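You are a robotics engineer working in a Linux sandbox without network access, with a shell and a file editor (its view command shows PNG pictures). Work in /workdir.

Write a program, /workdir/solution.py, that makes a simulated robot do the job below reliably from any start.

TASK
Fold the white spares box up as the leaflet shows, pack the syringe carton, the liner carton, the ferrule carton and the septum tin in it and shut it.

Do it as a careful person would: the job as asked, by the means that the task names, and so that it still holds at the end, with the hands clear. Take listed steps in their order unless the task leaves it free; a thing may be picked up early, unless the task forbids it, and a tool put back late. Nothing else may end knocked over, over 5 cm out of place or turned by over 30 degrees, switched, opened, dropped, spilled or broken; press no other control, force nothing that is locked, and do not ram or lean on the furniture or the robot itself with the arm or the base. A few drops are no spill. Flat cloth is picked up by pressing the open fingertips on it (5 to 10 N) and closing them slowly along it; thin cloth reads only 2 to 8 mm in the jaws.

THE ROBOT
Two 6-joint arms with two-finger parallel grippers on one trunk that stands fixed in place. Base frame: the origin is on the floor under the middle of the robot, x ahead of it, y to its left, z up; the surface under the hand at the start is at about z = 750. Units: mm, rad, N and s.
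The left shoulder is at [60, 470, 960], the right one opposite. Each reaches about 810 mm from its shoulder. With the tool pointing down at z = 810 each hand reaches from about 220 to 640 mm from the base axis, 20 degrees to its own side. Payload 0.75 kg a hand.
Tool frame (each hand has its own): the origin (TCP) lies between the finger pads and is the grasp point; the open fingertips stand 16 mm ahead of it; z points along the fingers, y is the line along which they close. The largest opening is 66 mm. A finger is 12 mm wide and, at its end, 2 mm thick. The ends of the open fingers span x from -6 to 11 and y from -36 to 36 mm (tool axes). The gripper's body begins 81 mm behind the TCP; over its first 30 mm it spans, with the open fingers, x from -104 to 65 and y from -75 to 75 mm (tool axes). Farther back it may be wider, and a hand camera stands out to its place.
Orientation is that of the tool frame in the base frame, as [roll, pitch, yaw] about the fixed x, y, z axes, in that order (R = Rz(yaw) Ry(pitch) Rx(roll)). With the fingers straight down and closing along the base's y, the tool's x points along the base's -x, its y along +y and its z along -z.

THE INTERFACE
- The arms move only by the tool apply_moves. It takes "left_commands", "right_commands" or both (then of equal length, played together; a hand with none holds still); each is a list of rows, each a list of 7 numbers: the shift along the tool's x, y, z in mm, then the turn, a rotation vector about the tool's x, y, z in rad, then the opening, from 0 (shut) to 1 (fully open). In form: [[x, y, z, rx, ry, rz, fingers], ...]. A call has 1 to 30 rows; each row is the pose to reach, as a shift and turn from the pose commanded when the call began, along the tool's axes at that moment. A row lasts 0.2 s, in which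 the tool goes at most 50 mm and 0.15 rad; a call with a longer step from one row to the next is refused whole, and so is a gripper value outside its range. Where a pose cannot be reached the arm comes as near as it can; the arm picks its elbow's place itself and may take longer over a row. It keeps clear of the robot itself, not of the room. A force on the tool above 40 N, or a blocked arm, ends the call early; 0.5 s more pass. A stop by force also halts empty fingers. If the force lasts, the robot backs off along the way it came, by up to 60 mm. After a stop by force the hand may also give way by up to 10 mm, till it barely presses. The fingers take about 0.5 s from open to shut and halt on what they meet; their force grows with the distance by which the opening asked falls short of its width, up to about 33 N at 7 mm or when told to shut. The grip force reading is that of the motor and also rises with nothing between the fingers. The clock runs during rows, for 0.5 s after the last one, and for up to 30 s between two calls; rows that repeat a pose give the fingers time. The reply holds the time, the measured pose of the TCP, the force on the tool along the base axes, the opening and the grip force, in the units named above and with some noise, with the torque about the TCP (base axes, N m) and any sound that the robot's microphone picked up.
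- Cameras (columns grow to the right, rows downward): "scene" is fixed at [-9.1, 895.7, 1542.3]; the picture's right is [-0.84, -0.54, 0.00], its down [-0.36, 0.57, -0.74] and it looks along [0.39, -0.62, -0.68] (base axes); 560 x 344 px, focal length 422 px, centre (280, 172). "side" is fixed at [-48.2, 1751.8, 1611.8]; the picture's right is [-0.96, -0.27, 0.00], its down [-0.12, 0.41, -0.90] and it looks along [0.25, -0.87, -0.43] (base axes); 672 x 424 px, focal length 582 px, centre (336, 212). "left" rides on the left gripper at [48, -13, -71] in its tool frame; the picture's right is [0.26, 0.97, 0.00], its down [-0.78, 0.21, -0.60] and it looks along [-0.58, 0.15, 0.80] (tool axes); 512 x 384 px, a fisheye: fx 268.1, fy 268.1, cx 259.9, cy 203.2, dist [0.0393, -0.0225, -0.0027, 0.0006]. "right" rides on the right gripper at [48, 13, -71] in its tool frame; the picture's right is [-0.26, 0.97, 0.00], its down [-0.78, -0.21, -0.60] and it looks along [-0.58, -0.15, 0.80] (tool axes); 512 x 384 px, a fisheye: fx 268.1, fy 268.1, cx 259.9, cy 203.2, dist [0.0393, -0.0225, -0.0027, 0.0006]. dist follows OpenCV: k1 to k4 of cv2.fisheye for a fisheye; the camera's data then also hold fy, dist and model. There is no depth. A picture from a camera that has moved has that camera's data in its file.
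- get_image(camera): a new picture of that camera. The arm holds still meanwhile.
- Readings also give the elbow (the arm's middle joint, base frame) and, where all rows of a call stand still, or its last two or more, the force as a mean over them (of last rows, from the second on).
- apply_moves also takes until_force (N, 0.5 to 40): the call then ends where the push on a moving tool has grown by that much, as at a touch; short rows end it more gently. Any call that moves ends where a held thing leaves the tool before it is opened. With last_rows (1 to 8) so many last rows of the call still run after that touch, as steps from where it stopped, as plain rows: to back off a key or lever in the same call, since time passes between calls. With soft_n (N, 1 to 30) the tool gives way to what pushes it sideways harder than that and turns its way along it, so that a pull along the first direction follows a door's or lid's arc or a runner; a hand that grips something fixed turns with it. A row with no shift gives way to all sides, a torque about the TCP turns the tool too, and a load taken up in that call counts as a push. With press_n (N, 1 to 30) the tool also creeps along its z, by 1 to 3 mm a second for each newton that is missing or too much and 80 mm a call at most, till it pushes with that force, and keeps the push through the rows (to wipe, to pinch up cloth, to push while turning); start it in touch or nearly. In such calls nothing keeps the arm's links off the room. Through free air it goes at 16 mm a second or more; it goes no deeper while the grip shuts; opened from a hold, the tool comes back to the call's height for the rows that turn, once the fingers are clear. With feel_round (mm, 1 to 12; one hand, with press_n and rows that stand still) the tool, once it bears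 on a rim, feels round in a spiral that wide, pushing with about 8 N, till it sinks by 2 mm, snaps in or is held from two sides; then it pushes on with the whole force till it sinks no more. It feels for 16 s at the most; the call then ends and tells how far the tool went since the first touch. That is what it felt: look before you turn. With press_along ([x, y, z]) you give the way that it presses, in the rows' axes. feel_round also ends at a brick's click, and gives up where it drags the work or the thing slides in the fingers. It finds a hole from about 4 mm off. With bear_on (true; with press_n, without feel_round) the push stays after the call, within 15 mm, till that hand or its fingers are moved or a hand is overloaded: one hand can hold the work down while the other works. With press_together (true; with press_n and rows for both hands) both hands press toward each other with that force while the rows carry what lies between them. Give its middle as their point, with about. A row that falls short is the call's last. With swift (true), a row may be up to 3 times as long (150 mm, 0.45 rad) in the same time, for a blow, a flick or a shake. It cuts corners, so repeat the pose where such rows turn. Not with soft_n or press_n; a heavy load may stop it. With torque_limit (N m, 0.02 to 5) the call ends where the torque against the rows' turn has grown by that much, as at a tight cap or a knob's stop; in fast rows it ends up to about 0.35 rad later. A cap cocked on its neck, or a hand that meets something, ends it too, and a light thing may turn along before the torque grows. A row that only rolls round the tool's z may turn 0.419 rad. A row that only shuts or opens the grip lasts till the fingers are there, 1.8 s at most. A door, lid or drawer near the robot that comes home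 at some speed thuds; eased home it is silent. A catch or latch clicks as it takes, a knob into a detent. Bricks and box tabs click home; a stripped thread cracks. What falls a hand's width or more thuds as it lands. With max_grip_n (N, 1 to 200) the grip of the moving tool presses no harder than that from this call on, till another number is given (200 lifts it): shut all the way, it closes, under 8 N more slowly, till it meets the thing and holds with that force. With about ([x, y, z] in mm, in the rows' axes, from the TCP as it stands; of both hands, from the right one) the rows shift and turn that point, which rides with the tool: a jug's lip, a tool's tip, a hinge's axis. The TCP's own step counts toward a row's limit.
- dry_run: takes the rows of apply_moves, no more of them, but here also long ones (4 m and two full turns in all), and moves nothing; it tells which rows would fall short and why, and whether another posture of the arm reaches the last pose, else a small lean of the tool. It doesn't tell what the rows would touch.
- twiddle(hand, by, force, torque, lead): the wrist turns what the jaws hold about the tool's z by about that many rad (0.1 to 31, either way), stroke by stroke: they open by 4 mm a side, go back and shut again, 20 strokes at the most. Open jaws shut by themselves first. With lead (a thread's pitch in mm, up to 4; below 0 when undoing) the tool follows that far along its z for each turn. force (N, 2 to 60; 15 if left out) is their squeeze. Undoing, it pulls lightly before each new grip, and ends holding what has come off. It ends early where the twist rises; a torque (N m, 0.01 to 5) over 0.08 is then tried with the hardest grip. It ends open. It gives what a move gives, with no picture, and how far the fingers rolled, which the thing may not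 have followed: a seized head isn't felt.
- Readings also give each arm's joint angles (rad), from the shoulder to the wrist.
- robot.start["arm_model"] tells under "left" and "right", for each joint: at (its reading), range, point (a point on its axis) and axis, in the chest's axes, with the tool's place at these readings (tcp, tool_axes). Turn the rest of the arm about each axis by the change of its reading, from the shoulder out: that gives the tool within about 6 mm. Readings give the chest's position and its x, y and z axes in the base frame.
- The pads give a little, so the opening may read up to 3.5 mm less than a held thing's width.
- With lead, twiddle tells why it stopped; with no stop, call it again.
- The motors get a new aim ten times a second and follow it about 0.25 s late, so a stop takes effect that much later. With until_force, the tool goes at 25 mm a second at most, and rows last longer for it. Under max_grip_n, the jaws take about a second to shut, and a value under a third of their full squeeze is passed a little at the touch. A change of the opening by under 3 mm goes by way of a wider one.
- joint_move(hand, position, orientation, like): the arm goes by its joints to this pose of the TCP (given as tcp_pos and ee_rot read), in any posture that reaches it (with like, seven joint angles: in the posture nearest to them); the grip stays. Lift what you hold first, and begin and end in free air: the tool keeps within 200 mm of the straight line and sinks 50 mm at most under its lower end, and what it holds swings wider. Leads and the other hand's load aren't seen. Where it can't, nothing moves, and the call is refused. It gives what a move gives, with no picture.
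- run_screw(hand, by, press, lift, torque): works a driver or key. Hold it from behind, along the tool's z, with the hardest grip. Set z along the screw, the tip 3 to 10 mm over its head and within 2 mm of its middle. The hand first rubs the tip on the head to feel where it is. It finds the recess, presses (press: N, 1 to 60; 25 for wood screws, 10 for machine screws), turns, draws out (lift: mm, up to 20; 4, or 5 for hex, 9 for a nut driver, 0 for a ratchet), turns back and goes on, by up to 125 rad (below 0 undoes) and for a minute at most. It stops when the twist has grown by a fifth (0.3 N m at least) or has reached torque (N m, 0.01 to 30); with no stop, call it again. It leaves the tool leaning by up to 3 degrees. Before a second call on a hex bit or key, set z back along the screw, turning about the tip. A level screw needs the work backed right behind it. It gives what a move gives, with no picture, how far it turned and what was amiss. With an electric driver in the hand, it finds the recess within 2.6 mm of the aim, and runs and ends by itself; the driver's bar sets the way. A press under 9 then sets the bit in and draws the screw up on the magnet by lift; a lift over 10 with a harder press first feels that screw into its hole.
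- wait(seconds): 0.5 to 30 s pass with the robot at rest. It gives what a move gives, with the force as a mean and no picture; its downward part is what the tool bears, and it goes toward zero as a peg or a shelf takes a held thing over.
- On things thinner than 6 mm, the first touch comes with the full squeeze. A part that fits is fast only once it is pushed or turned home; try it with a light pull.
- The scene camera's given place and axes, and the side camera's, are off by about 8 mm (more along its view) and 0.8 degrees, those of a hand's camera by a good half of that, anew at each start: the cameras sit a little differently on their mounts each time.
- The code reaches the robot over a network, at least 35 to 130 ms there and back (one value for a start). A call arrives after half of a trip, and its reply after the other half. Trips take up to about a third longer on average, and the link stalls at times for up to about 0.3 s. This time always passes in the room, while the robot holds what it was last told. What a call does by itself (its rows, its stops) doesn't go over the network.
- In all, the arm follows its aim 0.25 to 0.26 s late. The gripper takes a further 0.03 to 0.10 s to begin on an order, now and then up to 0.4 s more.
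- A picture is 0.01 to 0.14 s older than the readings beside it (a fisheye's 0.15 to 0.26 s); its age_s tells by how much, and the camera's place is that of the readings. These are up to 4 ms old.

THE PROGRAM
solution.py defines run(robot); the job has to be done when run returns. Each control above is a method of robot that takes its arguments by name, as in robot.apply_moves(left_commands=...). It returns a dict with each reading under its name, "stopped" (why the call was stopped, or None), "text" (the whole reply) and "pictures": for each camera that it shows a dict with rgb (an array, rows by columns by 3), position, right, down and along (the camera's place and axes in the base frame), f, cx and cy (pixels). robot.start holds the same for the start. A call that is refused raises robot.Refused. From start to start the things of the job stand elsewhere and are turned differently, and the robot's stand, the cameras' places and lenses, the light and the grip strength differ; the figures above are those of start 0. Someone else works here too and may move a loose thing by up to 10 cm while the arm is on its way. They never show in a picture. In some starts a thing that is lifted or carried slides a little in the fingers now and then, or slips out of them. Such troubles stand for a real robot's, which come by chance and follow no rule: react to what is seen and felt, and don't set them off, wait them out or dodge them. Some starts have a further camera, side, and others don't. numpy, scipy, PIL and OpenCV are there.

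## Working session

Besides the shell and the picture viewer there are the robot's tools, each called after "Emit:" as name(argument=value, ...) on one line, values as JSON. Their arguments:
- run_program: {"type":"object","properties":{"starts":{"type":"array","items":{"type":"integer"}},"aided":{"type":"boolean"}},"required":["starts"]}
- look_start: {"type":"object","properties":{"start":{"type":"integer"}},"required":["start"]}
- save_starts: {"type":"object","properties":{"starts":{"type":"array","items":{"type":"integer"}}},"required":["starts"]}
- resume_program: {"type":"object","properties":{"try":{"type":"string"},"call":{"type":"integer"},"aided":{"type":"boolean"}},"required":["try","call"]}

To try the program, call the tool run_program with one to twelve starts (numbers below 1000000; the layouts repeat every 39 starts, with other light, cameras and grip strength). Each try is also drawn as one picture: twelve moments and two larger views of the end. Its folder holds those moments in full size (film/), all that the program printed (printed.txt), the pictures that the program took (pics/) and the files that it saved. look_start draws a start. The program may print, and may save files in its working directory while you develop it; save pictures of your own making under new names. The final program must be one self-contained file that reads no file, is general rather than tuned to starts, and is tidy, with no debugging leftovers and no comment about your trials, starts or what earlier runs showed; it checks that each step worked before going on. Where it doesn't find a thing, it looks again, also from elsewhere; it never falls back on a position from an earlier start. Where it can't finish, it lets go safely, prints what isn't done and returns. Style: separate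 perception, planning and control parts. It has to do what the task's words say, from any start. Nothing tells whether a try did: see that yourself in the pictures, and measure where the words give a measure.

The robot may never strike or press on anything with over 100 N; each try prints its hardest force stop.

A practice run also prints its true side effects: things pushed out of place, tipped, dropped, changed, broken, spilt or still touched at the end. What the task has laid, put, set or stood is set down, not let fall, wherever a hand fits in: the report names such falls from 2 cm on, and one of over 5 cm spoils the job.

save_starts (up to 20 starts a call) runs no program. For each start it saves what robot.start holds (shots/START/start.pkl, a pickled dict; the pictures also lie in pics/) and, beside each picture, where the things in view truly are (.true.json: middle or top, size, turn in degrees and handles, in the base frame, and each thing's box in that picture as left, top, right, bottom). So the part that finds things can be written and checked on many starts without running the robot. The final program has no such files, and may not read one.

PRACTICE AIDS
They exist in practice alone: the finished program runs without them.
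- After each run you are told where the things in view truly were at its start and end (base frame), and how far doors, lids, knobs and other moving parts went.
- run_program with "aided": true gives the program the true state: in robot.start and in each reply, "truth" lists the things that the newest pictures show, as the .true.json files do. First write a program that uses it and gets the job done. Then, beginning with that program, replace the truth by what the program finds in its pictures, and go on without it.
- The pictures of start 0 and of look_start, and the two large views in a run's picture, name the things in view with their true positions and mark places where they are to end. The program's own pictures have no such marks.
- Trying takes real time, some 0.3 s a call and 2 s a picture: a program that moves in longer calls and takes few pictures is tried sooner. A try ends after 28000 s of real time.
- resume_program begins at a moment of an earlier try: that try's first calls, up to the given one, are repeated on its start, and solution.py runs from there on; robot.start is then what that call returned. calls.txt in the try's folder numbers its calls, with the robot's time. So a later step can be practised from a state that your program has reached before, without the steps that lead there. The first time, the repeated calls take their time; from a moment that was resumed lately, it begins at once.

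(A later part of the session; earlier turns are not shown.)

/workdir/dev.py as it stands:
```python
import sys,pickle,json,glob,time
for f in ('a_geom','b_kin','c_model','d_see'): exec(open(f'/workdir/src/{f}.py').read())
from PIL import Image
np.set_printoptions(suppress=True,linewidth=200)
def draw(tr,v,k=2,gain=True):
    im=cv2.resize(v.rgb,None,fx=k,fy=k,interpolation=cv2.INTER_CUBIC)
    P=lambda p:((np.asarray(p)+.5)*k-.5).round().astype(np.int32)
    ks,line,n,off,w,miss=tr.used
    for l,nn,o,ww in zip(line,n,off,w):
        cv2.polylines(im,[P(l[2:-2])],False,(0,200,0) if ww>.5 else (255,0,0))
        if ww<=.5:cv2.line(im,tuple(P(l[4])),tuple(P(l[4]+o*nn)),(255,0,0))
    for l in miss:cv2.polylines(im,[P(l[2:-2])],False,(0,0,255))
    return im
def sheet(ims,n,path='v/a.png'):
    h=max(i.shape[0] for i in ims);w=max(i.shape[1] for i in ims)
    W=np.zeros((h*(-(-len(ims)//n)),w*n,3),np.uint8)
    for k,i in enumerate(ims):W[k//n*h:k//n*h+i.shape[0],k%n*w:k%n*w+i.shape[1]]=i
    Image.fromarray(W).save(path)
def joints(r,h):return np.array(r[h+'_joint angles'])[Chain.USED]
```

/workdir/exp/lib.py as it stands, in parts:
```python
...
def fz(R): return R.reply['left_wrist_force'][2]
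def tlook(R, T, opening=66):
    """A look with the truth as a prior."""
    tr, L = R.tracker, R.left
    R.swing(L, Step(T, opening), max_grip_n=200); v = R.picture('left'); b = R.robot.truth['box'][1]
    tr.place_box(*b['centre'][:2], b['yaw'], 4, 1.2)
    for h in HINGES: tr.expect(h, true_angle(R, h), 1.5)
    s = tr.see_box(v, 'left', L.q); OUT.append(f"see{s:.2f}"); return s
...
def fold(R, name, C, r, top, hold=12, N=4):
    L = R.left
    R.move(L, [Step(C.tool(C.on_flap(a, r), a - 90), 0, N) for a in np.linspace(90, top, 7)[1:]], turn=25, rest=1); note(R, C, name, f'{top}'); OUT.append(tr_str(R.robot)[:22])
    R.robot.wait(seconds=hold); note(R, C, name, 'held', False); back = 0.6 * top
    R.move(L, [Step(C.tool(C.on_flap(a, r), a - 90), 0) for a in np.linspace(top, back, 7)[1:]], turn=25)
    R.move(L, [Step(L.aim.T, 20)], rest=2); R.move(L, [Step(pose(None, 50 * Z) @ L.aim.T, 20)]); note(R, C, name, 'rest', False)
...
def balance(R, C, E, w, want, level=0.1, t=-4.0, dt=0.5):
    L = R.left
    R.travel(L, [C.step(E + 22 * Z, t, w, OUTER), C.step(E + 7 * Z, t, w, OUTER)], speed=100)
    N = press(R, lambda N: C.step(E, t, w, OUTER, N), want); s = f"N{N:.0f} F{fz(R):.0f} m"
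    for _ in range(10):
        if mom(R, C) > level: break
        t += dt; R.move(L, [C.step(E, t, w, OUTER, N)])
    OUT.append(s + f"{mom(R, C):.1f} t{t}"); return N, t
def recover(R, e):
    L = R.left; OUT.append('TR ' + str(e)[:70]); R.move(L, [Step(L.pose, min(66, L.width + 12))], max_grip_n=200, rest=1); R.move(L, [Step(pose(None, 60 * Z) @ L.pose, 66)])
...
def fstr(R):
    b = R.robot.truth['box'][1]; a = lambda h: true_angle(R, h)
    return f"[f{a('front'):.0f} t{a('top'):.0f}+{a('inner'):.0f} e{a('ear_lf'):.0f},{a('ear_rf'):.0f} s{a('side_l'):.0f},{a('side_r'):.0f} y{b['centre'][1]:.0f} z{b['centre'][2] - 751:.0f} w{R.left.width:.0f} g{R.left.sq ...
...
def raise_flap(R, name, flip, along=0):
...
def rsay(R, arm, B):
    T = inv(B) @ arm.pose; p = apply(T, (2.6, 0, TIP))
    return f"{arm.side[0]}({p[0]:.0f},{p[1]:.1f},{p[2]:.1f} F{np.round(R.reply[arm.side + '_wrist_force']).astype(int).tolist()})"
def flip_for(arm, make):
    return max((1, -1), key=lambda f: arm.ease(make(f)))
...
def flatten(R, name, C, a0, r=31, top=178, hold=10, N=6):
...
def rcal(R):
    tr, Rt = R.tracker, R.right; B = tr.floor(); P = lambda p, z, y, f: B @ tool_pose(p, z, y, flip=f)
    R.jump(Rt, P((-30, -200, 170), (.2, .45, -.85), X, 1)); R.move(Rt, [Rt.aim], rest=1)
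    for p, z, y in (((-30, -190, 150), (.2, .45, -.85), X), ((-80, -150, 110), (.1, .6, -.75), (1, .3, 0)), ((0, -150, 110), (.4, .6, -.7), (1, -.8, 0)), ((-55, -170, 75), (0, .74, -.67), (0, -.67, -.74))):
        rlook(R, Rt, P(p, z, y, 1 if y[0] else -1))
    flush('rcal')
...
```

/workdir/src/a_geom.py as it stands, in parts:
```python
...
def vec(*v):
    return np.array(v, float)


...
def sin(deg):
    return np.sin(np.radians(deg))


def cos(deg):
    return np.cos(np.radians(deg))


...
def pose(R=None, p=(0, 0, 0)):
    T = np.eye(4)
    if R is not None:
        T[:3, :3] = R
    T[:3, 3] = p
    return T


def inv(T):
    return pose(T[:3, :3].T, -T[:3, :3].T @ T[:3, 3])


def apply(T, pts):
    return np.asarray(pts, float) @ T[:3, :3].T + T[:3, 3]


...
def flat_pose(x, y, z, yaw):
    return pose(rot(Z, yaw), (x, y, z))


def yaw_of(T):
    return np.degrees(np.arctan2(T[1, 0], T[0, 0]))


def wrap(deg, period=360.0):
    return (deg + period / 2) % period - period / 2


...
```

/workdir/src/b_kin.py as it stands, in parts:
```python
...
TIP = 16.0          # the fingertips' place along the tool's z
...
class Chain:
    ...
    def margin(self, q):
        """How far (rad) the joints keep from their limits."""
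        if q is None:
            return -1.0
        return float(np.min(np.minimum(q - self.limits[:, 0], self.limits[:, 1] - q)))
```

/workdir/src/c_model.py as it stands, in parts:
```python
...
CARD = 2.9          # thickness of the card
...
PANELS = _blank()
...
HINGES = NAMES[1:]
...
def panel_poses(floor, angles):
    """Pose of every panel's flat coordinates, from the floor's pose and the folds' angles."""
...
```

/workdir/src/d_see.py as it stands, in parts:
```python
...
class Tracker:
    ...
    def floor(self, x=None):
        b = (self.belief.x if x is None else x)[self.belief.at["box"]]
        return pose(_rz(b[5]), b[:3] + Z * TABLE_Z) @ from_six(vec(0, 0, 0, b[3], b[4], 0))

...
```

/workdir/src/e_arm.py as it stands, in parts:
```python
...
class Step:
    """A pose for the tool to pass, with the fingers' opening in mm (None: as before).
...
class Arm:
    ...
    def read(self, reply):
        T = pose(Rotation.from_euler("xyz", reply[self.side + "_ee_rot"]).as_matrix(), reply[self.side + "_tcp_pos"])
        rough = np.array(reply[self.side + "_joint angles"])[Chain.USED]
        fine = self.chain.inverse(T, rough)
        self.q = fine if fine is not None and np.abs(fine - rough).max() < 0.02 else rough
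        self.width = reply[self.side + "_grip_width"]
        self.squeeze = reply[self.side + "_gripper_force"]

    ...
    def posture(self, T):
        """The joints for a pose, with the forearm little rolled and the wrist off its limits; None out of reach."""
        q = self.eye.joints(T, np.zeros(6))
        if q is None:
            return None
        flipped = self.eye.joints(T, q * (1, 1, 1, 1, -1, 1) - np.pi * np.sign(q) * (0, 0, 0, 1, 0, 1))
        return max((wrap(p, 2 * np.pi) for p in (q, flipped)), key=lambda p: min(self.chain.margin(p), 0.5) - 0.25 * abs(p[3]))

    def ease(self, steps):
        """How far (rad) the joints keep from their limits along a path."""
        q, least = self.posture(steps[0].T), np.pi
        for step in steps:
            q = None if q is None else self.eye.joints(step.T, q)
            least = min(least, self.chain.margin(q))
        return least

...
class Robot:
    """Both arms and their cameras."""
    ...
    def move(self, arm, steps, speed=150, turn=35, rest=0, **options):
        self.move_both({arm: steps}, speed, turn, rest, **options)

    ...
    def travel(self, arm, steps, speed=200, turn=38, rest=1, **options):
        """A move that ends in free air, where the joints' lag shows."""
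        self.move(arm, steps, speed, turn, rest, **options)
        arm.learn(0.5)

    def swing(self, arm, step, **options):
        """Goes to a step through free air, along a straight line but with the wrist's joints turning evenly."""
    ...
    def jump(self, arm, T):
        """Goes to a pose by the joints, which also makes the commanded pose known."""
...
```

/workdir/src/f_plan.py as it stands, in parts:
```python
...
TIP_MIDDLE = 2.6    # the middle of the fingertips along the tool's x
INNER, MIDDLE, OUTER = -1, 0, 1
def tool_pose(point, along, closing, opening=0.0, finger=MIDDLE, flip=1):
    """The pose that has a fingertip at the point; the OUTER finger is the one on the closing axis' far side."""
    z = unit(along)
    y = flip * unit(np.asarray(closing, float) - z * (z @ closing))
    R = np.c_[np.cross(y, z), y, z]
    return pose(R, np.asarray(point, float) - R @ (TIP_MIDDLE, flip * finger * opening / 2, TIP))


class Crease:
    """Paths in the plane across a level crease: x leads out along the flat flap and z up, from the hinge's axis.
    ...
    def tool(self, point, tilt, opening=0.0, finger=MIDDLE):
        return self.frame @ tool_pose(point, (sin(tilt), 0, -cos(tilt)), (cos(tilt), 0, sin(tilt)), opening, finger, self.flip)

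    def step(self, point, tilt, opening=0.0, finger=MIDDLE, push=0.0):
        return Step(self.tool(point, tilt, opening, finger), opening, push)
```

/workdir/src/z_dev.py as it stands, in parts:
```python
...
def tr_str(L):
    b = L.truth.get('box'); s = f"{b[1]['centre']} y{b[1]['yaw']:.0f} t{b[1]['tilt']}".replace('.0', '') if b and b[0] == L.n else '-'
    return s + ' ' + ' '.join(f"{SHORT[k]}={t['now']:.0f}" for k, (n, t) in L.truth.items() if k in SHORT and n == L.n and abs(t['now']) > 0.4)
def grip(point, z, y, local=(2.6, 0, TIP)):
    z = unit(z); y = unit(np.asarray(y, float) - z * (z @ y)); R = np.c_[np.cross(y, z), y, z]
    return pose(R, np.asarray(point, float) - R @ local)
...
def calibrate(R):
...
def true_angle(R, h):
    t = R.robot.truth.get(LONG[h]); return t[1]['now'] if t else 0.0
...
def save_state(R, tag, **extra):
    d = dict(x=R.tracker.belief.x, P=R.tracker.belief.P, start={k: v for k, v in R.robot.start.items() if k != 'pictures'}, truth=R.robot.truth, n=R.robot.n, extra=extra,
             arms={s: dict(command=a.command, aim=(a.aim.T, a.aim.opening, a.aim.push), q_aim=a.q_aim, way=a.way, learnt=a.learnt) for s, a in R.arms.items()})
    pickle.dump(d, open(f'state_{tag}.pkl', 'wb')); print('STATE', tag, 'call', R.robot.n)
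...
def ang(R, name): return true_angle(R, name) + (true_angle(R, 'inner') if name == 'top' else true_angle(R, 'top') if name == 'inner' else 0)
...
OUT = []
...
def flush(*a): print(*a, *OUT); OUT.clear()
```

```bash
cd /workdir; cat > q2.py <<'E'
import pickle
exec(open('dev.py').read()); exec(open('src/e_arm.py').read()); exec(open('src/f_plan.py').read())
st=pickle.load(open('shots/0/start.pkl','rb'))
class F: start=st
R=Robot(F); L=R.left
def worst(arm,steps):
    q=arm.posture(steps[0].T); m=9; s=9; r=999
    for t in steps:
        q=None if q is None else arm.eye.joints(t.T,q)
        if q is None: return -1,0,0
        m=min(m,arm.chain.margin(q)); s=min(s,abs(q[4])); r=min(r,np.hypot(*(t.T[:2,3]-arm.chain.shoulder[:2])))
    return m,s,r
if __name__=='__main__':
  for name,al in (('wing_r',18),('wing_l',-18),('flap',0),('side_r',0),('side_l',0)):
    for x,y,yaw in ((400,240,0),(400,240,15),(400,240,-15),(370,240,15),(400,160,0),(400,160,15),(370,300,0),(400,300,15),(420,300,-5)):
        out=[]
        for f in (1,-1):
            C=Crease(flat_pose(x,y,750,yaw),name,f,al)
            out.append('%5.2f %4.2f %3d'%worst(L,[C.step((15-t*.7,0,t*.4),t) for t in range(-5,51,5)]))
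        print(name,x,y,yaw,' | '.join(out))
E
python3 q2.py
```

```text
wing_r 400 240 0  0.55 0.03 395 |  0.55 0.03 395
wing_r 400 240 15  0.38 0.13 334 | -1.64 0.12 333
wing_r 400 240 -15 -1.45 0.15 452 |  0.38 0.16 453
wing_r 370 240 15  0.33 0.13 304 | -1.69 0.13 303
wing_r 400 160 0  0.33 0.13 403 | -1.55 0.12 402
wing_r 400 160 15  0.53 0.26 342 | -1.53 0.25 340
wing_r 370 300 0 -1.61 0.11 369 |  0.24 0.12 370
wing_r 400 300 15  0.42 0.04 340 |  0.29 0.03 340
wing_r 420 300 -5 -1.48 0.15 437 |  0.39 0.16 439
wing_l 400 240 0  0.48 0.27 232 |  0.48 0.27 232
wing_l 400 240 15  0.31 0.19 179 |  0.32 0.20 181
wing_l 400 240 -15  0.35 0.40 297 |  0.35 0.39 295
wing_l 370 240 15  0.22 0.15 149 |  0.22 0.15 152
wing_l 400 160 0  0.47 0.30 245 |  0.47 0.31 246
wing_l 400 160 15  0.35 0.28 209 |  0.45 0.29 213
wing_l 370 300 0  0.42 0.24 212 |  0.42 0.24 210
wing_l 400 300 15  0.30 0.17 178 |  0.31 0.18 178
wing_l 420 300 -5  0.39 0.37 282 |  0.39 0.37 280
flap 400 240 0  0.62 0.61 343 | -1.14 0.60 338
flap 400 240 15  0.65 0.47 271 | -1.29 0.46 266
flap 400 240 -15  0.57 0.70 409 | -1.00 0.69 404
flap 370 240 15  0.59 0.42 242 | -1.35 0.41 237
flap 400 160 0  0.56 0.61 342 | -1.14 0.60 337
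flap 400 160 15  0.59 0.42 263 | -0.03 0.41 258
flap 370 300 0  0.69 0.55 324 | -1.21 0.54 319
flap 400 300 15  0.68 0.51 287 | -1.27 0.50 281
flap 420 300 -5  0.60 0.67 394 | -1.04 0.66 389
side_r 400 240 0  0.38 0.38 461 | -1.14 0.37 459
side_r 400 240 15  0.43 0.52 453 | -1.02 0.51 449
side_r 400 240 -15  0.34 0.21 467 | -1.34 0.21 466
side_r 370 240 15  0.51 0.51 427 | -1.09 0.50 423
side_r 400 160 0  0.23 0.51 506 | -0.87 0.50 503
side_r 400 160 15  0.31 0.68 496 | -0.81 0.67 492
side_r 370 300 0  0.53 0.27 407 | -1.39 0.26 405
side_r 400 300 15  0.49 0.41 427 | -1.18 0.40 424
side_r 420 300 -5  0.39 0.23 454 | -1.35 0.22 453
side_l 400 240 0  0.36 0.48 322 |  0.36 0.49 325
side_l 400 240 15  0.21 0.56 345 |  0.39 0.57 350
side_l 400 240 -15  0.34 0.42 306 |  0.33 0.43 308
side_l 370 240 15  0.13 0.53 326 |  0.45 0.54 330
side_l 400 160 0  0.24 0.62 382 |  0.23 0.63 387
side_l 400 160 15  0.12 0.71 408 |  0.28 0.72 413
side_l 370 300 0  0.48 0.36 259 |  0.48 0.36 262
side_l 400 300 15  0.32 0.46 303 |  0.44 0.47 307
side_l 420 300 -5  0.37 0.40 294 |  0.37 0.41 297
```

```bash
cd /workdir; cat >> exp/lib.py <<'E'
def drag(R, x, y, yaw, at=(0, 0), N=14):
    L = R.left; A = R.tracker.floor(); B = flat_pose(x, y, A[2, 3], yaw); g = grip((*at, CARD), -Z, Y)
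    R.swing(L, Step(pose(None, 80 * Z) @ A @ g, 66)); R.travel(L, [Step(pose(None, 7 * Z) @ A @ g)])
    R.move(L, [Step(A @ g, 66, N)], speed=25, rest=1); OUT.append(f"F{fz(R):.0f}"); hold = inv(A) @ L.pose; aim = B
    for k in range(3):
        R.move(L, [Step(aim @ g, 66, N)], speed=50, turn=15, rest=1); now = L.pose @ inv(hold); OUT.append(f"F{fz(R):.0f} {now[:2, 3].round()} {yaw_of(now):.0f}")
        d = B[:2, 3] - now[:2, 3]; e = wrap(yaw - yaw_of(now))
        if np.linalg.norm(d) < 4 and abs(e) < 1.5: break
        aim = flat_pose(*(aim[:2, 3] + d), A[2, 3], yaw_of(aim) + e)
    R.move(L, [Step(flat_pose(*now[:2, 3], A[2, 3], yaw_of(now)) @ g, 66, N / 2), Step(pose(None, 80 * Z) @ flat_pose(*now[:2, 3], A[2, 3], yaw_of(now)) @ g)]); flush('drag', x, y, yaw, tr_str(R.robot))
def best_flip(R, name, along=0):
    return max((1, -1), key=lambda f: R.left.ease([Crease(R.tracker.floor(), name, f, along).step((15 - t * .7, 0, t * .4), t) for t in range(-5, 51, 5)]))
E
cat > exp/e34.py <<'E'
RESUME = '/workdir/runs/057_start0/state_home.pkl'
def experiment(R):
    tr, L, Rt = R.tracker, R.left, R.right; B = tr.floor()
    v = lambda y, z, w, N=0: Step(B @ tool_pose((48, y, z), (-.4, 0, -1), Y, flip=1), w, N)
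    R.move(L, [v(-78, 16, 40)], rest=2); R.move(L, [v(-78, 100, 40)])
    R.move(Rt, [Step(pose(None, 20 * Z) @ Rt.aim.T), Step(pose(None, (0, -200, 150)) @ Rt.aim.T)]); OUT.append(fstr(R)); flush()
    assert true_angle(R, 'top') > 78
    R.jump(L, L.aim.T)
    tlook(R, B @ grip((0, 0, 130), -Z, Y)); drag(R, 368, 245, -15)
    tlook(R, tr.floor() @ grip((0, 100, 130), -Z, Y))
    save_state(R, 'locked')
    for name in ('wing_r', 'wing_l', 'flap'):
        along = {'wing_r': 18, 'wing_l': -18, 'flap': 0}[name]; flip = best_flip(R, name, along)
        C, r = raise_flap(R, name, flip, along)
        fold(R, name, C, r, 140, hold=3); flush(name)
        tlook(R, Crease(tr.floor(), name, flip).tool((0, 0, 100), 0)); C = Crease(tr.floor(), name, flip, along)
        flatten(R, name, C, true_angle(R, name)); save_state(R, name, flip=flip)
E
./mk e34
```

```text
ok
```

Emit:
resume_program(try="057_start0", call=422, aided=true)

```text
start 0: the program ran to its end; ended at 964 s after 141 calls; force stops 0; side effects: none; picture: runs/061_start0/film.png
truly, at the start (base frame, mm): white spares box middle [412.0, 257.0, 751.0], turned 0.0 degrees; syringe carton middle [466.0, -183.0, 764.0], turned -121.0 degrees; white spares box inside top [412.0, 259.0, 753.0], turned 0.0 degrees; liner carton middle [404.0, -131.0, 763.0], turned -126.0 degrees; ferrule carton middle [351.0, -59.0, 763.0], turned -119.0 degrees; septum tin middle [304.0, -132.0, 764.0], turned -123.0 degrees; grey picking tray middle [392.0, -135.0, 756.0], turned -123.0 degrees; white spares box left side middle [294.0, 257.0, 751.0], turned to 0.0 degrees (shut 90.0, open 0.0); white spares box front wall middle [413.0, 149.0, 751.0], turned to -0.0 degrees (shut 90.0, open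 0.0); white spares box left front ear middle [295.0, 149.0, 751.0], turned to -0.0 degrees (shut 90.0, open 0.0); white spares box wall top middle [413.0, 119.0, 751.0], turned to -0.0 degrees (shut 90.0, open 0.0); white spares box inner wall middle [413.0, 90.0, 751.0], turned to -0.0 degrees (shut 90.0, open 0.0); white spares box back wall middle [412.0, 366.0, 751.0], turned to -0.0 degrees (shut 90.0, open 0.0); white spares box left back ear middle [294.0, 364.0, 751.0], turned to 0.0 degrees (shut 90.0, open 0.0); headspace cap middle [605.0, -64.0, 821.0], turned -90.0 degrees; white spares box right side middle [530.0, 258.0, 751.0], turned to 0.0 degrees (shut 90.0, open 0.0)
truly, at the end (base frame, mm): white spares box middle [344.0, 246.0, 752.0], turned 9.0 degrees; syringe carton middle [466.0, -183.0, 764.0], turned -121.0 degrees; white spares box inside top [344.0, 248.0, 753.0], turned 9.0 degrees; liner carton middle [404.0, -131.0, 763.0], turned -126.0 degrees; ferrule carton middle [351.0, -59.0, 763.0], turned -119.0 degrees; septum tin middle [304.0, -132.0, 764.0], turned -123.0 degrees; white spares box right lid wing middle [417.0, 475.0, 752.0], turned to -0.1 degrees (shut 90.0, open 0.0); leaflet middle [674.0, 508.0, 883.0], turned -92.0 degrees; white spares box right back ear middle [394.0, 336.0, 779.0], turned to 83.4 degrees (shut 90.0, open 0.0); white spares box lid middle [311.0, 454.0, 752.0], turned to -0.0 degrees (shut 90.0, open 0.0); white spares box lid flap middle [296.0, 552.0, 752.0], turned to 0.4 degrees (shut 90.0, open 0.0); white spares box back wall middle [327.0, 353.0, 752.0], turned to 0.0 degrees (shut 90.0, open 0.0); white spares box right side middle [435.0, 260.0, 778.0], turned to 89.0 degrees (shut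 90.0, open 0.0); white spares box wall top middle [357.0, 168.0, 805.0], turned to 82.4 degrees (shut 90.0, open 0.0); grey picking tray middle [392.0, -135.0, 756.0], turned -123.0 degrees; white spares box front wall middle [357.0, 165.0, 778.0], turned to 89.5 degrees (shut 90.0, open 0.0)
truly, parts that move: white spares box left side turns from 90 (shut) to 0 (open) degrees: 0 at the start, 0 to 89 on the way, 89 at the end; white spares box front wall turns from 90 (shut) to 0 (open) degrees: -0 at the start, -0 to 90.3 on the way, 89.5 at the end; white spares box left front ear turns from 90 (shut) to 0 (open) degrees: -0 at the start, -0 to 89.9 on the way, 89.6 at the end; white spares box wall top turns from 90 (shut) to 0 (open) degrees: -0 at the start, -0 to 83.5 on the way, 82.4 at the end; white spares box inner wall turns from 90 (shut) to 0 (open) degrees: -0 at the start, -0 to 97.9 on the way, 96.7 at the end; white spares box back wall turns from 90 (shut) to 0 (open) degrees: -0 at the start, -0.7 to 0.1 on the way, 0 at the end; white spares box left back ear turns from 90 (shut) to 0 (open) degrees: 0 at the start, 0 to 76.6 on the way, 76.6 at the end; white spares box right side turns from 90 (shut) to 0 (open) degrees: 0 at the start, 0 to 89 on the way, 89 at the end
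```

```bash
cd /workdir; cat $(ls -d runs/* | tail -1)/more.txt
```

```text
[f90 t82+97 e90,90 s89,89 y248 z1 w40 g0 F-6]
drag 368 245 -15 [368, 249, 751] y-1 t0 side_l=89 front=90 ear_lf=90 top=82 inner=97 ear_lb=77 side_r=89 ear_rb=83 see0.95 F18 F16 [369. 247.] -13 F16 [370. 246.] -15
STATE locked call 436
wing_r 18 see0.97 see1.00 N35 F19 m1.2 t-2.0 s1.1[2d w59.2 g23 i-13,0.7 o47,-0.7 F22] TR left hand out of reach, approached as far as the arm can: row 8 (row 8
wing_r 18 see0.92 N10 F31 m-0.3 t1.0 s-0.3[0d w51.7 g0 i6,8.1 o57,-2.5 F26] TR left hand out of reach, approached as far as the arm can: row 10 (row 
wing_r 18 see0.91 N10 F25 m-0.3 t1.0 s-0.2[0d w53.8 g4 i9,11.4 o61,-1.7 F17] R[0d w45.3 g0 i-4 F1]
wing_r 18 see0.96 N23 F19 m-0.3 t1.0 s-0.2[0d w53.7 g4 i5,12.0 o57,-1.4 F14] R[1d w46.5 g0 i-12 F-5]
wing_r 18 see0.96 N42 F15 m-0.3 t1.0 s-0.2[1d w53.7 g3 i-2,14.1 o50,-1.1 F12] R[1d w46.1 g0 i-15 F-7] TR the left arm cannot reach [439. 489. 826.]
wing_r 18 see0.95 N42 F9 m-0.1 t1.0 s-0.5[1d w53.0 g2 i-2,15.4 o48,-1.0 F6] R[1d w46.3 g0 i-6 F-6]
TROUBLE left hand out of reach, approached as far as the arm can: row 3 (row 3: joint 5 at its end (1 is at the shoulder); short by 22.0 mm and 0.087 rad)
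```

```bash
cd /workdir; cat >> exp/lib.py <<'E'
def rpin(R, p=(0, -165, CARD), tilt=30, N=16, w=50):
    Rt = R.right; B = R.tracker.floor(); a = vec(0, sin(tilt), -cos(tilt))
    flip = flip_for(Rt, lambda f: [Step(B @ tool_pose(p, a, X, flip=f))])
    at = lambda z, N=0: Step(B @ tool_pose(vec(*p) + z * Z, a, X, flip=flip), w, N)
    R.swing(Rt, at(70)); R.travel(Rt, [at(9)], speed=80); R.move(Rt, [at(0, N)], speed=25, rest=1); flush('pin', flip, rsay(R, Rt, B)); return at
def edge_z(R, name):
    b = R.robot.truth['box'][1]; ps = panel_poses(pose(), {h: true_angle(R, h) for h in HINGES}); p = PANELS[name]
    return apply(ps[name], p.hinge + p.outward * p.length)[2] - CARD / 2
def lscoop(R, name, C, t, N=5, into=5, up=11, fwd=2):
    L = R.left; n = C.length; z0 = -CARD / 2 + 2.4 * sin(-t); at = lambda x, z, N=0: C.step((n + x, 0, z), t, 66, OUTER, N)
    R.travel(L, [at(9, 22), at(8, 7)], speed=80); R.move(L, [at(8, z0, N)], speed=25, rest=1); F = fz(R)
    R.move(L, [at(-into, z0, N)], speed=25, rest=1); o = lambda: apply(inv(C.frame) @ L.pose, (2.6, C.flip * 33, TIP)); a = o(); e = edge_z(R, name)
    R.move(L, [at(-into - fwd, z0 + up)], speed=20, rest=1); b = o()
    OUT.append(f"t{t}N{N}[F{F:.0f} {a[0] - n:.0f},{a[2]:.0f} e{e:.0f} > {b[0] - n:.0f},{b[2]:.0f} E{edge_z(R, name):.0f}]")
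    R.move(L, [at(12, up + 2), at(12, 25)], speed=60)
E
cat > exp/e37.py <<'E'
def experiment(R):
    tr, L, Rt = R.tracker, R.left, R.right
    calibrate(R); t = R.robot.truth['grey picking tray'][1]; T = flat_pose(*t['centre'], t['yaw'])
    top = apply(T, [(a * t['size'][0] / 2, b * t['size'][1] / 2, 0) for a in (-1, 1) for b in (-1, 1)])[:, 1].max()
    drag(R, 395, max(top + 225, 230), yaw_of(tr.floor())); tlook(R, tr.floor() @ grip((0, 0, 130), -Z, Y)); R.travel(L, [Step(pose(None, (40, 120, 40)) @ L.aim.T)])
    rcal(R); rpin(R); save_state(R, 'pin')
    for name, along in (('side_r', 0), ('wing_r', 18), ('flap', 0)):
        flip = flip_for(L, lambda f: [Crease(tr.floor(), name, f, along).step((50, 0, 0), t) for t in (-25, 0, 20)])
        for t, N in ((-6, 6), (-14, 6), (-25, 6), (-14, 12)):
            tlook(R, Crease(tr.floor(), name, flip, along).tool((25, 0, 85), -10)); OUT.pop()
            lscoop(R, name, Crease(tr.floor(), name, flip, along), t, N)
        flush(name, tr_str(R.robot)[:22])
E
./mk e37; python3 mock.py 0 2>&1 | grep -v "big joint" | tail -3 | cut -c1-200
```

```text
ok
TROUBLE the left arm cannot reach [543. 254. 802.]
TROUBLE the left arm cannot reach [543. 254. 802.]
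mock end 79 s 37 calls
```

Emit:
run_program(starts=[0,3,7,21], aided=true)

```text
start 0: the program ran to its end; ended at 186 s after 118 calls; force stops 1, the hardest at 43 N; side effects: spares inner is still touched; picture: runs/062_start0/film.png
truly, at the start (base frame, mm): white spares box middle [412.0, 257.0, 751.0], turned 0.0 degrees; syringe carton middle [466.0, -183.0, 764.0], turned -121.0 degrees; white spares box inside top [412.0, 259.0, 753.0], turned 0.0 degrees; liner carton middle [404.0, -131.0, 763.0], turned -126.0 degrees; ferrule carton middle [351.0, -59.0, 763.0], turned -119.0 degrees; septum tin middle [304.0, -132.0, 764.0], turned -123.0 degrees; grey picking tray middle [392.0, -135.0, 756.0], turned -123.0 degrees; white spares box left side middle [294.0, 257.0, 751.0], turned to 0.0 degrees (shut 90.0, open 0.0); white spares box front wall middle [413.0, 149.0, 751.0], turned to -0.0 degrees (shut 90.0, open 0.0); white spares box left front ear middle [295.0, 149.0, 751.0], turned to -0.0 degrees (shut 90.0, open 0.0); white spares box wall top middle [413.0, 119.0, 751.0], turned to -0.0 degrees (shut 90.0, open 0.0); white spares box inner wall middle [413.0, 90.0, 751.0], turned to -0.0 degrees (shut 90.0, open 0.0); white spares box back wall middle [412.0, 366.0, 751.0], turned to -0.0 degrees (shut 90.0, open 0.0); white spares box left back ear middle [294.0, 364.0, 751.0], turned to 0.0 degrees (shut 90.0, open 0.0); headspace cap middle [605.0, -64.0, 821.0], turned -90.0 degrees; white spares box right side middle [530.0, 258.0, 751.0], turned to 0.0 degrees (shut 90.0, open 0.0)
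truly, at the end (base frame, mm): white spares box middle [361.0, 230.0, 752.0], turned 14.0 degrees; syringe carton middle [466.0, -183.0, 764.0], turned -121.0 degrees; white spares box inside top [361.0, 232.0, 753.0], turned 14.0 degrees; liner carton middle [404.0, -131.0, 763.0], turned -126.0 degrees; ferrule carton middle [351.0, -59.0, 763.0], turned -119.0 degrees; septum tin middle [304.0, -132.0, 764.0], turned -123.0 degrees; white spares box inner wall middle [401.0, 67.0, 751.0], turned to 0.3 degrees (shut 90.0, open 0.0); white spares box lid flap middle [286.0, 531.0, 752.0], turned to 0.3 degrees (shut 90.0, open 0.0); white spares box wall top middle [394.0, 96.0, 751.0], turned to -0.3 degrees (shut 90.0, open 0.0); white spares box front wall middle [387.0, 125.0, 752.0], turned to 0.0 degrees (shut 90.0, open 0.0); white spares box lid middle [310.0, 435.0, 751.0], turned to 0.0 degrees (shut 90.0, open 0.0); white spares box right front ear middle [501.0, 154.0, 752.0], turned to 0.0 degrees (shut 90.0, open 0.0); white spares box left front ear middle [272.0, 97.0, 752.0], turned to 0.1 degrees (shut 90.0, open 0.0); white spares box right lid wing middle [413.0, 464.0, 752.0], turned to 0.1 degrees (shut 90.0, open 0.0); white spares box left lid wing middle [205.0, 412.0, 752.0], turned to 0.4 degrees (shut 90.0, open 0.0); grey picking tray middle [392.0, -135.0, 756.0], turned -123.0 degrees
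truly, parts that move: white spares box left side turns from 90 (shut) to 0 (open) degrees: 0 at the start, 0 to 0.2 on the way, 0.2 at the end; white spares box front wall turns from 90 (shut) to 0 (open) degrees: -0 at the start, -0.1 to 0.1 on the way, 0 at the end; white spares box left front ear turns from 90 (shut) to 0 (open) degrees: -0 at the start, -0 to 0.1 on the way, 0.1 at the end; white spares box wall top turns from 90 (shut) to 0 (open) degrees: -0 at the start, -0.3 to 1.1 on the way, -0.3 at the end; white spares box inner wall turns from 90 (shut) to 0 (open) degrees: -0 at the start, -0 to 1.5 on the way, 0.3 at the end; white spares box back wall turns from 90 (shut) to 0 (open) degrees: -0 at the start, -1.7 to 0.9 on the way, 0.8 at the end; white spares box left back ear turns from 90 (shut) to 0 (open) degrees: 0 at the start, 0 to 0.1 on the way, 0.1 at the end; white spares box right side turns from 90 (shut) to 0 (open) degrees: 0 at the start, 0 to 3.2 on the way, 0.9 at the end

start 3: the program ran to its end; ended at 199 s after 121 calls; force stops 0; side effects: spares inner is still touched; picture: runs/062_start3/film.png
truly, at the start (base frame, mm): white spares box middle [389.0, 211.0, 751.0], turned -4.0 degrees; syringe carton middle [431.0, -115.0, 764.0], turned -83.0 degrees; white spares box inside top [389.0, 213.0, 753.0], turned -4.0 degrees; liner carton middle [350.0, -112.0, 763.0], turned -88.0 degrees; ferrule carton middle [264.0, -87.0, 763.0], turned -81.0 degrees; septum tin middle [271.0, -173.0, 764.0], turned -85.0 degrees; white spares box front wall middle [381.0, 103.0, 751.0], turned to -0.0 degrees (shut 90.0, open 0.0); white spares box left front ear middle [264.0, 112.0, 751.0], turned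 to -0.0 degrees (shut 90.0, open 0.0); white spares box wall top middle [379.0, 74.0, 751.0], turned to -0.0 degrees (shut 90.0, open 0.0); white spares box left side middle [271.0, 219.0, 751.0], turned to 0.0 degrees (shut 90.0, open 0.0); white spares box inner wall middle [377.0, 44.0, 751.0], turned to -0.0 degrees (shut 90.0, open 0.0); grey picking tray middle [343.0, -122.0, 756.0], turned -85.0 degrees; white spares box right front ear middle [499.0, 96.0, 751.0], turned to -0.0 degrees (shut 90.0, open 0.0); white spares box right side middle [507.0, 204.0, 751.0], turned to 0.0 degrees (shut 90.0, open 0.0); white spares box back wall middle [396.0, 319.0, 751.0], turned to -0.0 degrees (shut 90.0, open 0.0); white spares box left back ear middle [278.0, 327.0, 751.0], turned to 0.0 degrees (shut 90.0, open 0.0)
truly, at the end (base frame, mm): white spares box middle [371.0, 229.0, 752.0], turned 7.0 degrees; syringe carton middle [431.0, -115.0, 764.0], turned -83.0 degrees; white spares box inside top [371.0, 230.0, 753.0], turned 7.0 degrees; liner carton middle [350.0, -112.0, 763.0], turned -88.0 degrees; ferrule carton middle [264.0, -87.0, 763.0], turned -81.0 degrees; septum tin middle [271.0, -173.0, 764.0], turned -85.0 degrees; white spares box inner wall middle [390.0, 62.0, 751.0], turned to 0.3 degrees (shut 90.0, open 0.0); white spares box wall top middle [387.0, 92.0, 751.0], turned to -0.3 degrees (shut 90.0, open 0.0); white spares box lid flap middle [335.0, 536.0, 752.0], turned to 0.1 degrees (shut 90.0, open 0.0); white spares box front wall middle [383.0, 121.0, 752.0], turned to 0.0 degrees (shut 90.0, open 0.0); white spares box lid middle [346.0, 439.0, 752.0], turned to 0.1 degrees (shut 90.0, open 0.0); white spares box left front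 ear middle [266.0, 108.0, 752.0], turned to 0.1 degrees (shut 90.0, open 0.0); white spares box right front ear middle [501.0, 136.0, 752.0], turned to 0.0 degrees (shut 90.0, open 0.0); white spares box right lid wing middle [452.0, 454.0, 752.0], turned to 0.2 degrees (shut 90.0, open 0.0); white spares box left lid wing middle [239.0, 429.0, 752.0], turned to 0.1 degrees (shut 90.0, open 0.0); grey picking tray middle [343.0, -122.0, 756.0], turned -85.0 degrees
truly, parts that move: white spares box front wall turns from 90 (shut) to 0 (open) degrees: -0 at the start, -0 to 0.1 on the way, 0 at the end; white spares box left front ear turns from 90 (shut) to 0 (open) degrees: -0 at the start, -0 to 0.1 on the way, 0.1 at the end; white spares box wall top turns from 90 (shut) to 0 (open) degrees: -0 at the start, -0.3 to -0 on the way, -0.3 at the end; white spares box left side turns from 90 (shut) to 0 (open) degrees: 0 at the start, 0 to 0.2 on the way, 0.2 at the end; white spares box inner wall turns from 90 (shut) to 0 (open) degrees: -0 at the start, -0 to 0.3 on the way, 0.3 at the end; white spares box right front ear turns from 90 (shut) to 0 (open) degrees: -0 at the start, -0 to 0.1 on the way, 0 at the end; white spares box right side turns from 90 (shut) to 0 (open) degrees: 0 at the start, 0 to 1.2 on the way, 0.9 at the end; white spares box back wall turns from 90 (shut) to 0 (open) degrees: -0 at the start, -0 to 0.1 on the way, 0 at the end

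start 7: the program ran to its end; ended at 191 s after 120 calls; force stops 0; side effects: spares inner is still touched; picture: runs/062_start7/film.png
truly, at the start (base frame, mm): white spares box middle [377.0, 279.0, 751.0], turned 0.0 degrees; syringe carton middle [330.0, -60.0, 764.0], turned 101.0 degrees; white spares box inside top [377.0, 281.0, 753.0], turned 0.0 degrees; liner carton middle [411.0, -57.0, 763.0], turned 96.0 degrees; ferrule carton middle [499.0, -76.0, 763.0], turned 103.0 degrees; septum tin middle [485.0, 10.0, 764.0], turned 99.0 degrees; grey picking tray middle [417.0, -46.0, 756.0], turned 99.0 degrees; white spares box inner wall middle [376.0, 111.0, 751.0], turned to -0.0 degrees (shut 90.0, open 0.0); white spares box wall top middle [376.0, 141.0, 751.0], turned to -0.0 degrees (shut 90.0, open 0.0); headspace cap middle [605.0, -64.0, 821.0], turned -90.0 degrees; white spares box front wall middle [377.0, 171.0, 751.0], turned to -0.0 degrees (shut 90.0, open 0.0); headspace cap middle [613.0, -12.0, 821.0], turned -90.0 degrees; headspace cap middle [605.0, 40.0, 821.0], turned -90.0 degrees; white spares box back wall middle [378.0, 387.0, 751.0], turned to -0.0 degrees (shut 90.0, open 0.0); white spares box left front ear middle [259.0, 172.0, 751.0], turned to -0.0 degrees (shut 90.0, open 0.0); headspace vial middle [605.0, -64.0, 787.0], turned -90.0 degrees
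truly, at the end (base frame, mm): white spares box middle [369.0, 286.0, 752.0], turned 7.0 degrees; syringe carton middle [330.0, -60.0, 764.0], turned 101.0 degrees; white spares box inside top [369.0, 288.0, 753.0], turned 7.0 degrees; liner carton middle [411.0, -57.0, 763.0], turned 96.0 degrees; ferrule carton middle [499.0, -76.0, 763.0], turned 103.0 degrees; septum tin middle [485.0, 10.0, 764.0], turned 99.0 degrees; white spares box inner wall middle [390.0, 120.0, 751.0], turned to 0.3 degrees (shut 90.0, open 0.0); white spares box wall top middle [386.0, 149.0, 751.0], turned to -0.3 degrees (shut 90.0, open 0.0); white spares box lid flap middle [331.0, 593.0, 752.0], turned to 0.1 degrees (shut 90.0, open 0.0); white spares box front wall middle [382.0, 179.0, 752.0], turned to 0.0 degrees (shut 90.0, open 0.0); white spares box lid middle [343.0, 496.0, 752.0], turned to 0.1 degrees (shut 90.0, open 0.0); white spares box right front ear middle [499.0, 194.0, 752.0], turned to 0.0 degrees (shut 90.0, open 0.0); white spares box left front ear middle [265.0, 165.0, 752.0], turned to 0.1 degrees (shut 90.0, open 0.0); white spares box right lid wing middle [449.0, 512.0, 752.0], turned to 0.1 degrees (shut 90.0, open 0.0); white spares box left lid wing middle [236.0, 486.0, 752.0], turned to 0.3 degrees (shut 90.0, open 0.0); grey picking tray middle [417.0, -46.0, 756.0], turned 99.0 degrees
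truly, parts that move: white spares box inner wall turns from 90 (shut) to 0 (open) degrees: -0 at the start, -0 to 2.2 on the way, 0.3 at the end; white spares box wall top turns from 90 (shut) to 0 (open) degrees: -0 at the start, -0.3 to 1.8 on the way, -0.3 at the end; white spares box front wall turns from 90 (shut) to 0 (open) degrees: -0 at the start, -0 to 0.1 on the way, 0 at the end; white spares box back wall turns from 90 (shut) to 0 (open) degrees: -0 at the start, -2.1 to 0.1 on the way, -0 at the end; white spares box left front ear turns from 90 (shut) to 0 (open) degrees: -0 at the start, -0 to 0.1 on the way, 0.1 at the end; white spares box right side turns from 90 (shut) to 0 (open) degrees: 0 at the start, 0 to 3.6 on the way, 0.9 at the end; white spares box left side turns from 90 (shut) to 0 (open) degrees: 0 at the start, 0 to 0.1 on the way, 0.1 at the end; white spares box right back ear turns from 90 (shut) to 0 (open) degrees: 0 at the start, 0 to 0.1 on the way, 0.1 at the end

start 21: the program ran to its end; ended at 198 s after 121 calls; force stops 0; side effects: spares inner is still touched; picture: runs/062_start21/film.png
truly, at the start (base frame, mm): white spares box middle [472.0, 215.0, 751.0], turned 1.0 degrees; syringe carton middle [549.0, -186.0, 764.0], turned -84.0 degrees; white spares box inside top [472.0, 217.0, 753.0], turned 1.0 degrees; liner carton middle [469.0, -181.0, 763.0], turned -89.0 degrees; ferrule carton middle [383.0, -154.0, 763.0], turned -82.0 degrees; septum tin middle [389.0, -241.0, 764.0], turned -86.0 degrees; white spares box left side middle [354.0, 212.0, 751.0], turned to 0.0 degrees (shut 90.0, open 0.0); white spares box left front ear middle [356.0, 104.0, 751.0], turned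 to -0.0 degrees (shut 90.0, open 0.0); white spares box front wall middle [474.0, 107.0, 751.0], turned to -0.0 degrees (shut 90.0, open 0.0); white spares box left back ear middle [351.0, 319.0, 751.0], turned to 0.0 degrees (shut 90.0, open 0.0); white spares box wall top middle [475.0, 77.0, 751.0], turned to -0.0 degrees (shut 90.0, open 0.0); grey picking tray middle [462.0, -191.0, 756.0], turned -86.0 degrees; white spares box inner wall middle [476.0, 47.0, 751.0], turned to -0.0 degrees (shut 90.0, open 0.0); white spares box back wall middle [469.0, 323.0, 751.0], turned to -0.0 degrees (shut 90.0, open 0.0); white spares box right side middle [590.0, 218.0, 751.0], turned to 0.0 degrees (shut 90.0, open 0.0); white spares box right front ear middle [592.0, 110.0, 751.0], turned to -0.0 degrees (shut 90.0, open 0.0)
truly, at the end (base frame, mm): white spares box middle [367.0, 229.0, 752.0], turned 6.0 degrees; syringe carton middle [549.0, -186.0, 764.0], turned -84.0 degrees; white spares box inside top [367.0, 231.0, 753.0], turned 6.0 degrees; liner carton middle [469.0, -181.0, 763.0], turned -89.0 degrees; ferrule carton middle [383.0, -154.0, 763.0], turned -82.0 degrees; septum tin middle [389.0, -241.0, 764.0], turned -86.0 degrees; white spares box inner wall middle [385.0, 63.0, 751.0], turned to 0.3 degrees (shut 90.0, open 0.0); white spares box wall top middle [382.0, 92.0, 751.0], turned to -0.3 degrees (shut 90.0, open 0.0); white spares box lid flap middle [334.0, 537.0, 752.0], turned to 0.5 degrees (shut 90.0, open 0.0); white spares box front wall middle [379.0, 122.0, 752.0], turned to 0.0 degrees (shut 90.0, open 0.0); white spares box lid middle [345.0, 439.0, 752.0], turned to 0.0 degrees (shut 90.0, open 0.0); white spares box right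 front ear middle [496.0, 135.0, 752.0], turned to 0.2 degrees (shut 90.0, open 0.0); white spares box left front ear middle [262.0, 110.0, 752.0], turned to 0.3 degrees (shut 90.0, open 0.0); white spares box right lid wing middle [451.0, 454.0, 752.0], turned to 0.1 degrees (shut 90.0, open 0.0); white spares box left lid wing middle [238.0, 431.0, 752.0], turned to 0.2 degrees (shut 90.0, open 0.0); white spares box right side middle [485.0, 242.0, 752.0], turned to 1.1 degrees (shut 90.0, open 0.0)
truly, parts that move: white spares box left side turns from 90 (shut) to 0 (open) degrees: 0 at the start, 0 to 0.3 on the way, 0.3 at the end; white spares box left front ear turns from 90 (shut) to 0 (open) degrees: -0 at the start, -0 to 0.3 on the way, 0.3 at the end; white spares box front wall turns from 90 (shut) to 0 (open) degrees: -0 at the start, -0.1 to 0.3 on the way, 0 at the end; white spares box left back ear turns from 90 (shut) to 0 (open) degrees: 0 at the start, 0 to 0.2 on the way, 0.2 at the end; white spares box wall top turns from 90 (shut) to 0 (open) degrees: -0 at the start, -0.3 to 1.9 on the way, -0.3 at the end; white spares box inner wall turns from 90 (shut) to 0 (open) degrees: -0 at the start, -0 to 2.3 on the way, 0.3 at the end; white spares box back wall turns from 90 (shut) to 0 (open) degrees: -0 at the start, -2 to 0.9 on the way, 0.9 at the end; white spares box right side turns from 90 (shut) to 0 (open) degrees: 0 at the start, 0 to 3.5 on the way, 1.1 at the end
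```

```bash
cd /workdir; for d in $(ls -d runs/* | tail -4); do echo $d; tail -n +9 $d/more.txt | cut -c1-260; done
```

```text
runs/062_start0
drag 395 240.47677850676882 0.38747800997658965 [401, 239, 751] y-1 t0  F16 F15 [402. 245.] 1 F15 [398. 239.] 0
rcal see0.92 see0.87 see0.89 see0.91 see0.90
pin 1 r(2,-163.7,5.4 F[-2, -3, 13])
STATE pin call 35
side_r [373, 240, 752] y8 t0  t-6N6[F12 2,-2 e0 > -9,10 E1] t-14N6[F6 -0,-2 e1 > -9,6 E3] t-25N6[F9 1,-1 e1 > -9,8 E1] t-14N12[F14 4,-1 e1 > -6,7 E3]
wing_r [357, 236, 752] y13 t0 t-6N6[F9 2,-1 e-0 > -9,10 E-0] t-14N6[F13 3,-1 e-0 > -9,10 E0] t-25N6[F11 1,-0 e0 > -6,13 E0] t-14N12[F16 4,-0 e0 > -9,9 E0]
TROUBLE stopped in row 4 (left hand): the force on the tool passed its limit at 43 N (the readings are from after the stop); the commanded pose is now the measured one
runs/062_start21
drag 395 230 1.3716540089388027 [394, 228, 751] y-3 t0  F15 F11 [403. 229.] 0 F12 [395. 230.] 1
rcal see0.89 see0.90 see0.92 see0.77 see0.86
pin 1 r(1,-164.4,6.8 F[-6, -8, 15])
STATE pin call 36
side_r [378, 232, 752] y2 t0  t-6N6[F13 3,-1 e0 > -7,10 E1] t-14N6[F10 2,-2 e1 > -6,8 E3] t-25N6[F7 2,-1 e1 > -4,11 E3] t-14N12[F13 2,-0 e1 > -5,11 E1]
wing_r [365, 231, 752] y6 t0  t-6N6[F12 3,-0 e0 > -7,9 E2] t-14N6[F12 2,-0 e0 > -8,9 E0] t-25N6[F10 2,0 e0 > -5,11 E0] t-14N12[F14 5,1 e0 > -6,10 E0]
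flap [367, 229, 752] y6 t0  t-6N6[F14 7,1 e0 > -1,11 E10] t-14N6[F16 7,0 e0 > -1,10 E10] t-25N6[F15 7,1 e0 > -1,11 E10] t-14N12[F21 7,1 e-0 > -2,11 E10]
runs/062_start3
drag 395 230 -4.4897785594355994 [400, 230, 751] y-4 t0  F18 F16 [392. 221.] -5 F16 [396. 229.] -5
rcal see0.95 see0.83 see0.90 see0.94 see0.91
pin 1 r(-1,-165.1,4.0 F[-7, -10, 15])
STATE pin call 36
side_r [383, 233, 752] y2 t0  t-6N6[F10 0,-3 e0 > -8,11 E1] t-14N6[F9 -0,-2 e1 > -5,12 E1] t-25N6[F9 0,-1 e1 > -5,14 E1] t-14N12[F14 1,-2 e1 > -7,12 E1]
wing_r [369, 232, 752] y6 t0  t-6N6[F10 1,-2 e0 > -7,8 E0] t-14N6[F10 1,-1 e0 > -7,9 E0] t-25N6[F9 2,-1 e0 > -5,11 E0] t-14N12[F14 2,-1 e0 > -8,10 E0]
flap [371, 229, 752] y7 t0  t-6N6[F13 4,-0 e0 > -2,10 E6] t-14N6[F8 3,-1 e0 > -2,11 E7] t-25N6[F12 5,-0 e0 > -7,10 E0] t-14N12[F16 7,-1 e0 > -2,10 E6]
runs/062_start7
drag 395 293.1668728117681 -0.1328295490939503 [390, 287, 751] y0 t0  F20 F12 [393. 287.] -1 F15 [394. 290.] -0
rcal see0.91 see0.78 see0.90 see0.97 see0.93
pin 1 r(3,-164.8,5.7 F[-6, -10, 14])
STATE pin call 35
side_r [378, 290, 752] y3 t0  t-6N6[F9 2,-2 e0 > -5,11 E1] t-14N6[F8 1,-1 e1 > -5,10 E3] t-25N6[F6 3,-1 e1 > -3,13 E1] t-14N12[F11 2,-1 e1 > -5,11 E3]
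wing_r [366, 288, 752] y7 t0  t-6N6[F10 1,-1 e0 > -7,12 E0] t-14N6[F10 1,-1 e0 > -7,11 E0] t-25N6[F11 2,0 e0 > -5,12 E0] t-14N12[F12 4,-0 e0 > -6,11 E0]
flap [369, 286, 752] y7 t0  t-6N6[F13 6,-1 e0 > -1,9 E7] t-14N6[F10 6,-1 e0 > -1,11 E7] t-25N6[F13 7,-0 e0 > -5,12 E0] t-14N12[F16 6,-1 e0 > -2,11 E7]
```

```bash
cd /workdir; cat >> exp/lib.py <<'E'
def pinch6(R, name, C, want=20, ex=5.5, force=200, drag=2.5, rolls=((2, 4), (6, 8), (11, 14)), level=0.1, turn=15, sink=0):
    L = R.left; n = C.length; gap = 3.5; w = min(66, n + gap + 13); E = vec(n + gap, 0, -CARD / 2)
    N, t = balance(R, C, E, w, want, level); OUT.pop()
    E = vec(n - drag, 0, E[2]); c = w - gap - ex if force > 100 else 0
    R.move(L, [Step(C.tool(E, t, w - gap - 1, OUTER), c, N)], rest=1 if c else 5, max_grip_n=force); s = f"{ang(R, name):.0f}/{L.width - w:.1f}/{L.squeeze:.0f}"; w0 = w
    w = L.width + 1; P = apply(inv(C.frame) @ C.tool(E, t, w, OUTER), (TIP_MIDDLE, -C.flip * w / 2, TIP))
    for part in rolls:
        R.move(L, [Step(C.tool(P - X * r / 12, t + r, w, INNER), c, N * (1 - r / 120)) for r in part], turn=turn); s += f" {ang(R, name):.0f}/{L.width - w0:.0f}/{L.squeeze:.0f}"
    R.move(L, [Step(C.tool(P + 12 * Z, 14, w, INNER), 66), C.step((n / 2, 0, 60), 5, 66)], max_grip_n=200); OUT.append(f"[t{t} {s}]")
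E
cat > exp/e38.py <<'E'
def experiment(R):
    tr, L, Rt = R.tracker, R.left, R.right
    calibrate(R); t = R.robot.truth['grey picking tray'][1]; T = flat_pose(*t['centre'], t['yaw'])
    top = apply(T, [(a * t['size'][0] / 2, b * t['size'][1] / 2, 0) for a in (-1, 1) for b in (-1, 1)])[:, 1].max()
    drag(R, 405, max(top + 225, 230), yaw_of(tr.floor())); tlook(R, tr.floor() @ grip((0, 0, 130), -Z, Y)); OUT.clear()
    for tag, kw in (('const', {}), ('f6', dict(force=6)), ('f12', dict(force=12)), ('light', dict(want=10, force=5)), ('c3', dict(ex=3)), ('fast', dict(force=9, turn=40, rolls=((14,),)))):
        for name, along in (('side_r', 0), ('wing_r', 18), ('flap', 0)):
            flip = flip_for(L, lambda f: [Crease(tr.floor(), name, f, along).step((20, 0, 0), t) for t in (-5, 0, 20)])
            tlook(R, Crease(tr.floor(), name, flip, along).tool((25, 0, 85), 0)); OUT.pop()
            try: pinch6(R, name, Crease(tr.floor(), name, flip, along), **kw)
            except Trouble as e: recover(R, e); OUT[-1] = OUT[-1][:50]; R.jump(L, L.aim.T)
        flush(tag)
E
./mk e38; python3 mock.py 0 2>&1 | grep -v "big joint" | tail -2 | cut -c1-200
```

```text
ok
mock end 446 s 408 calls
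```

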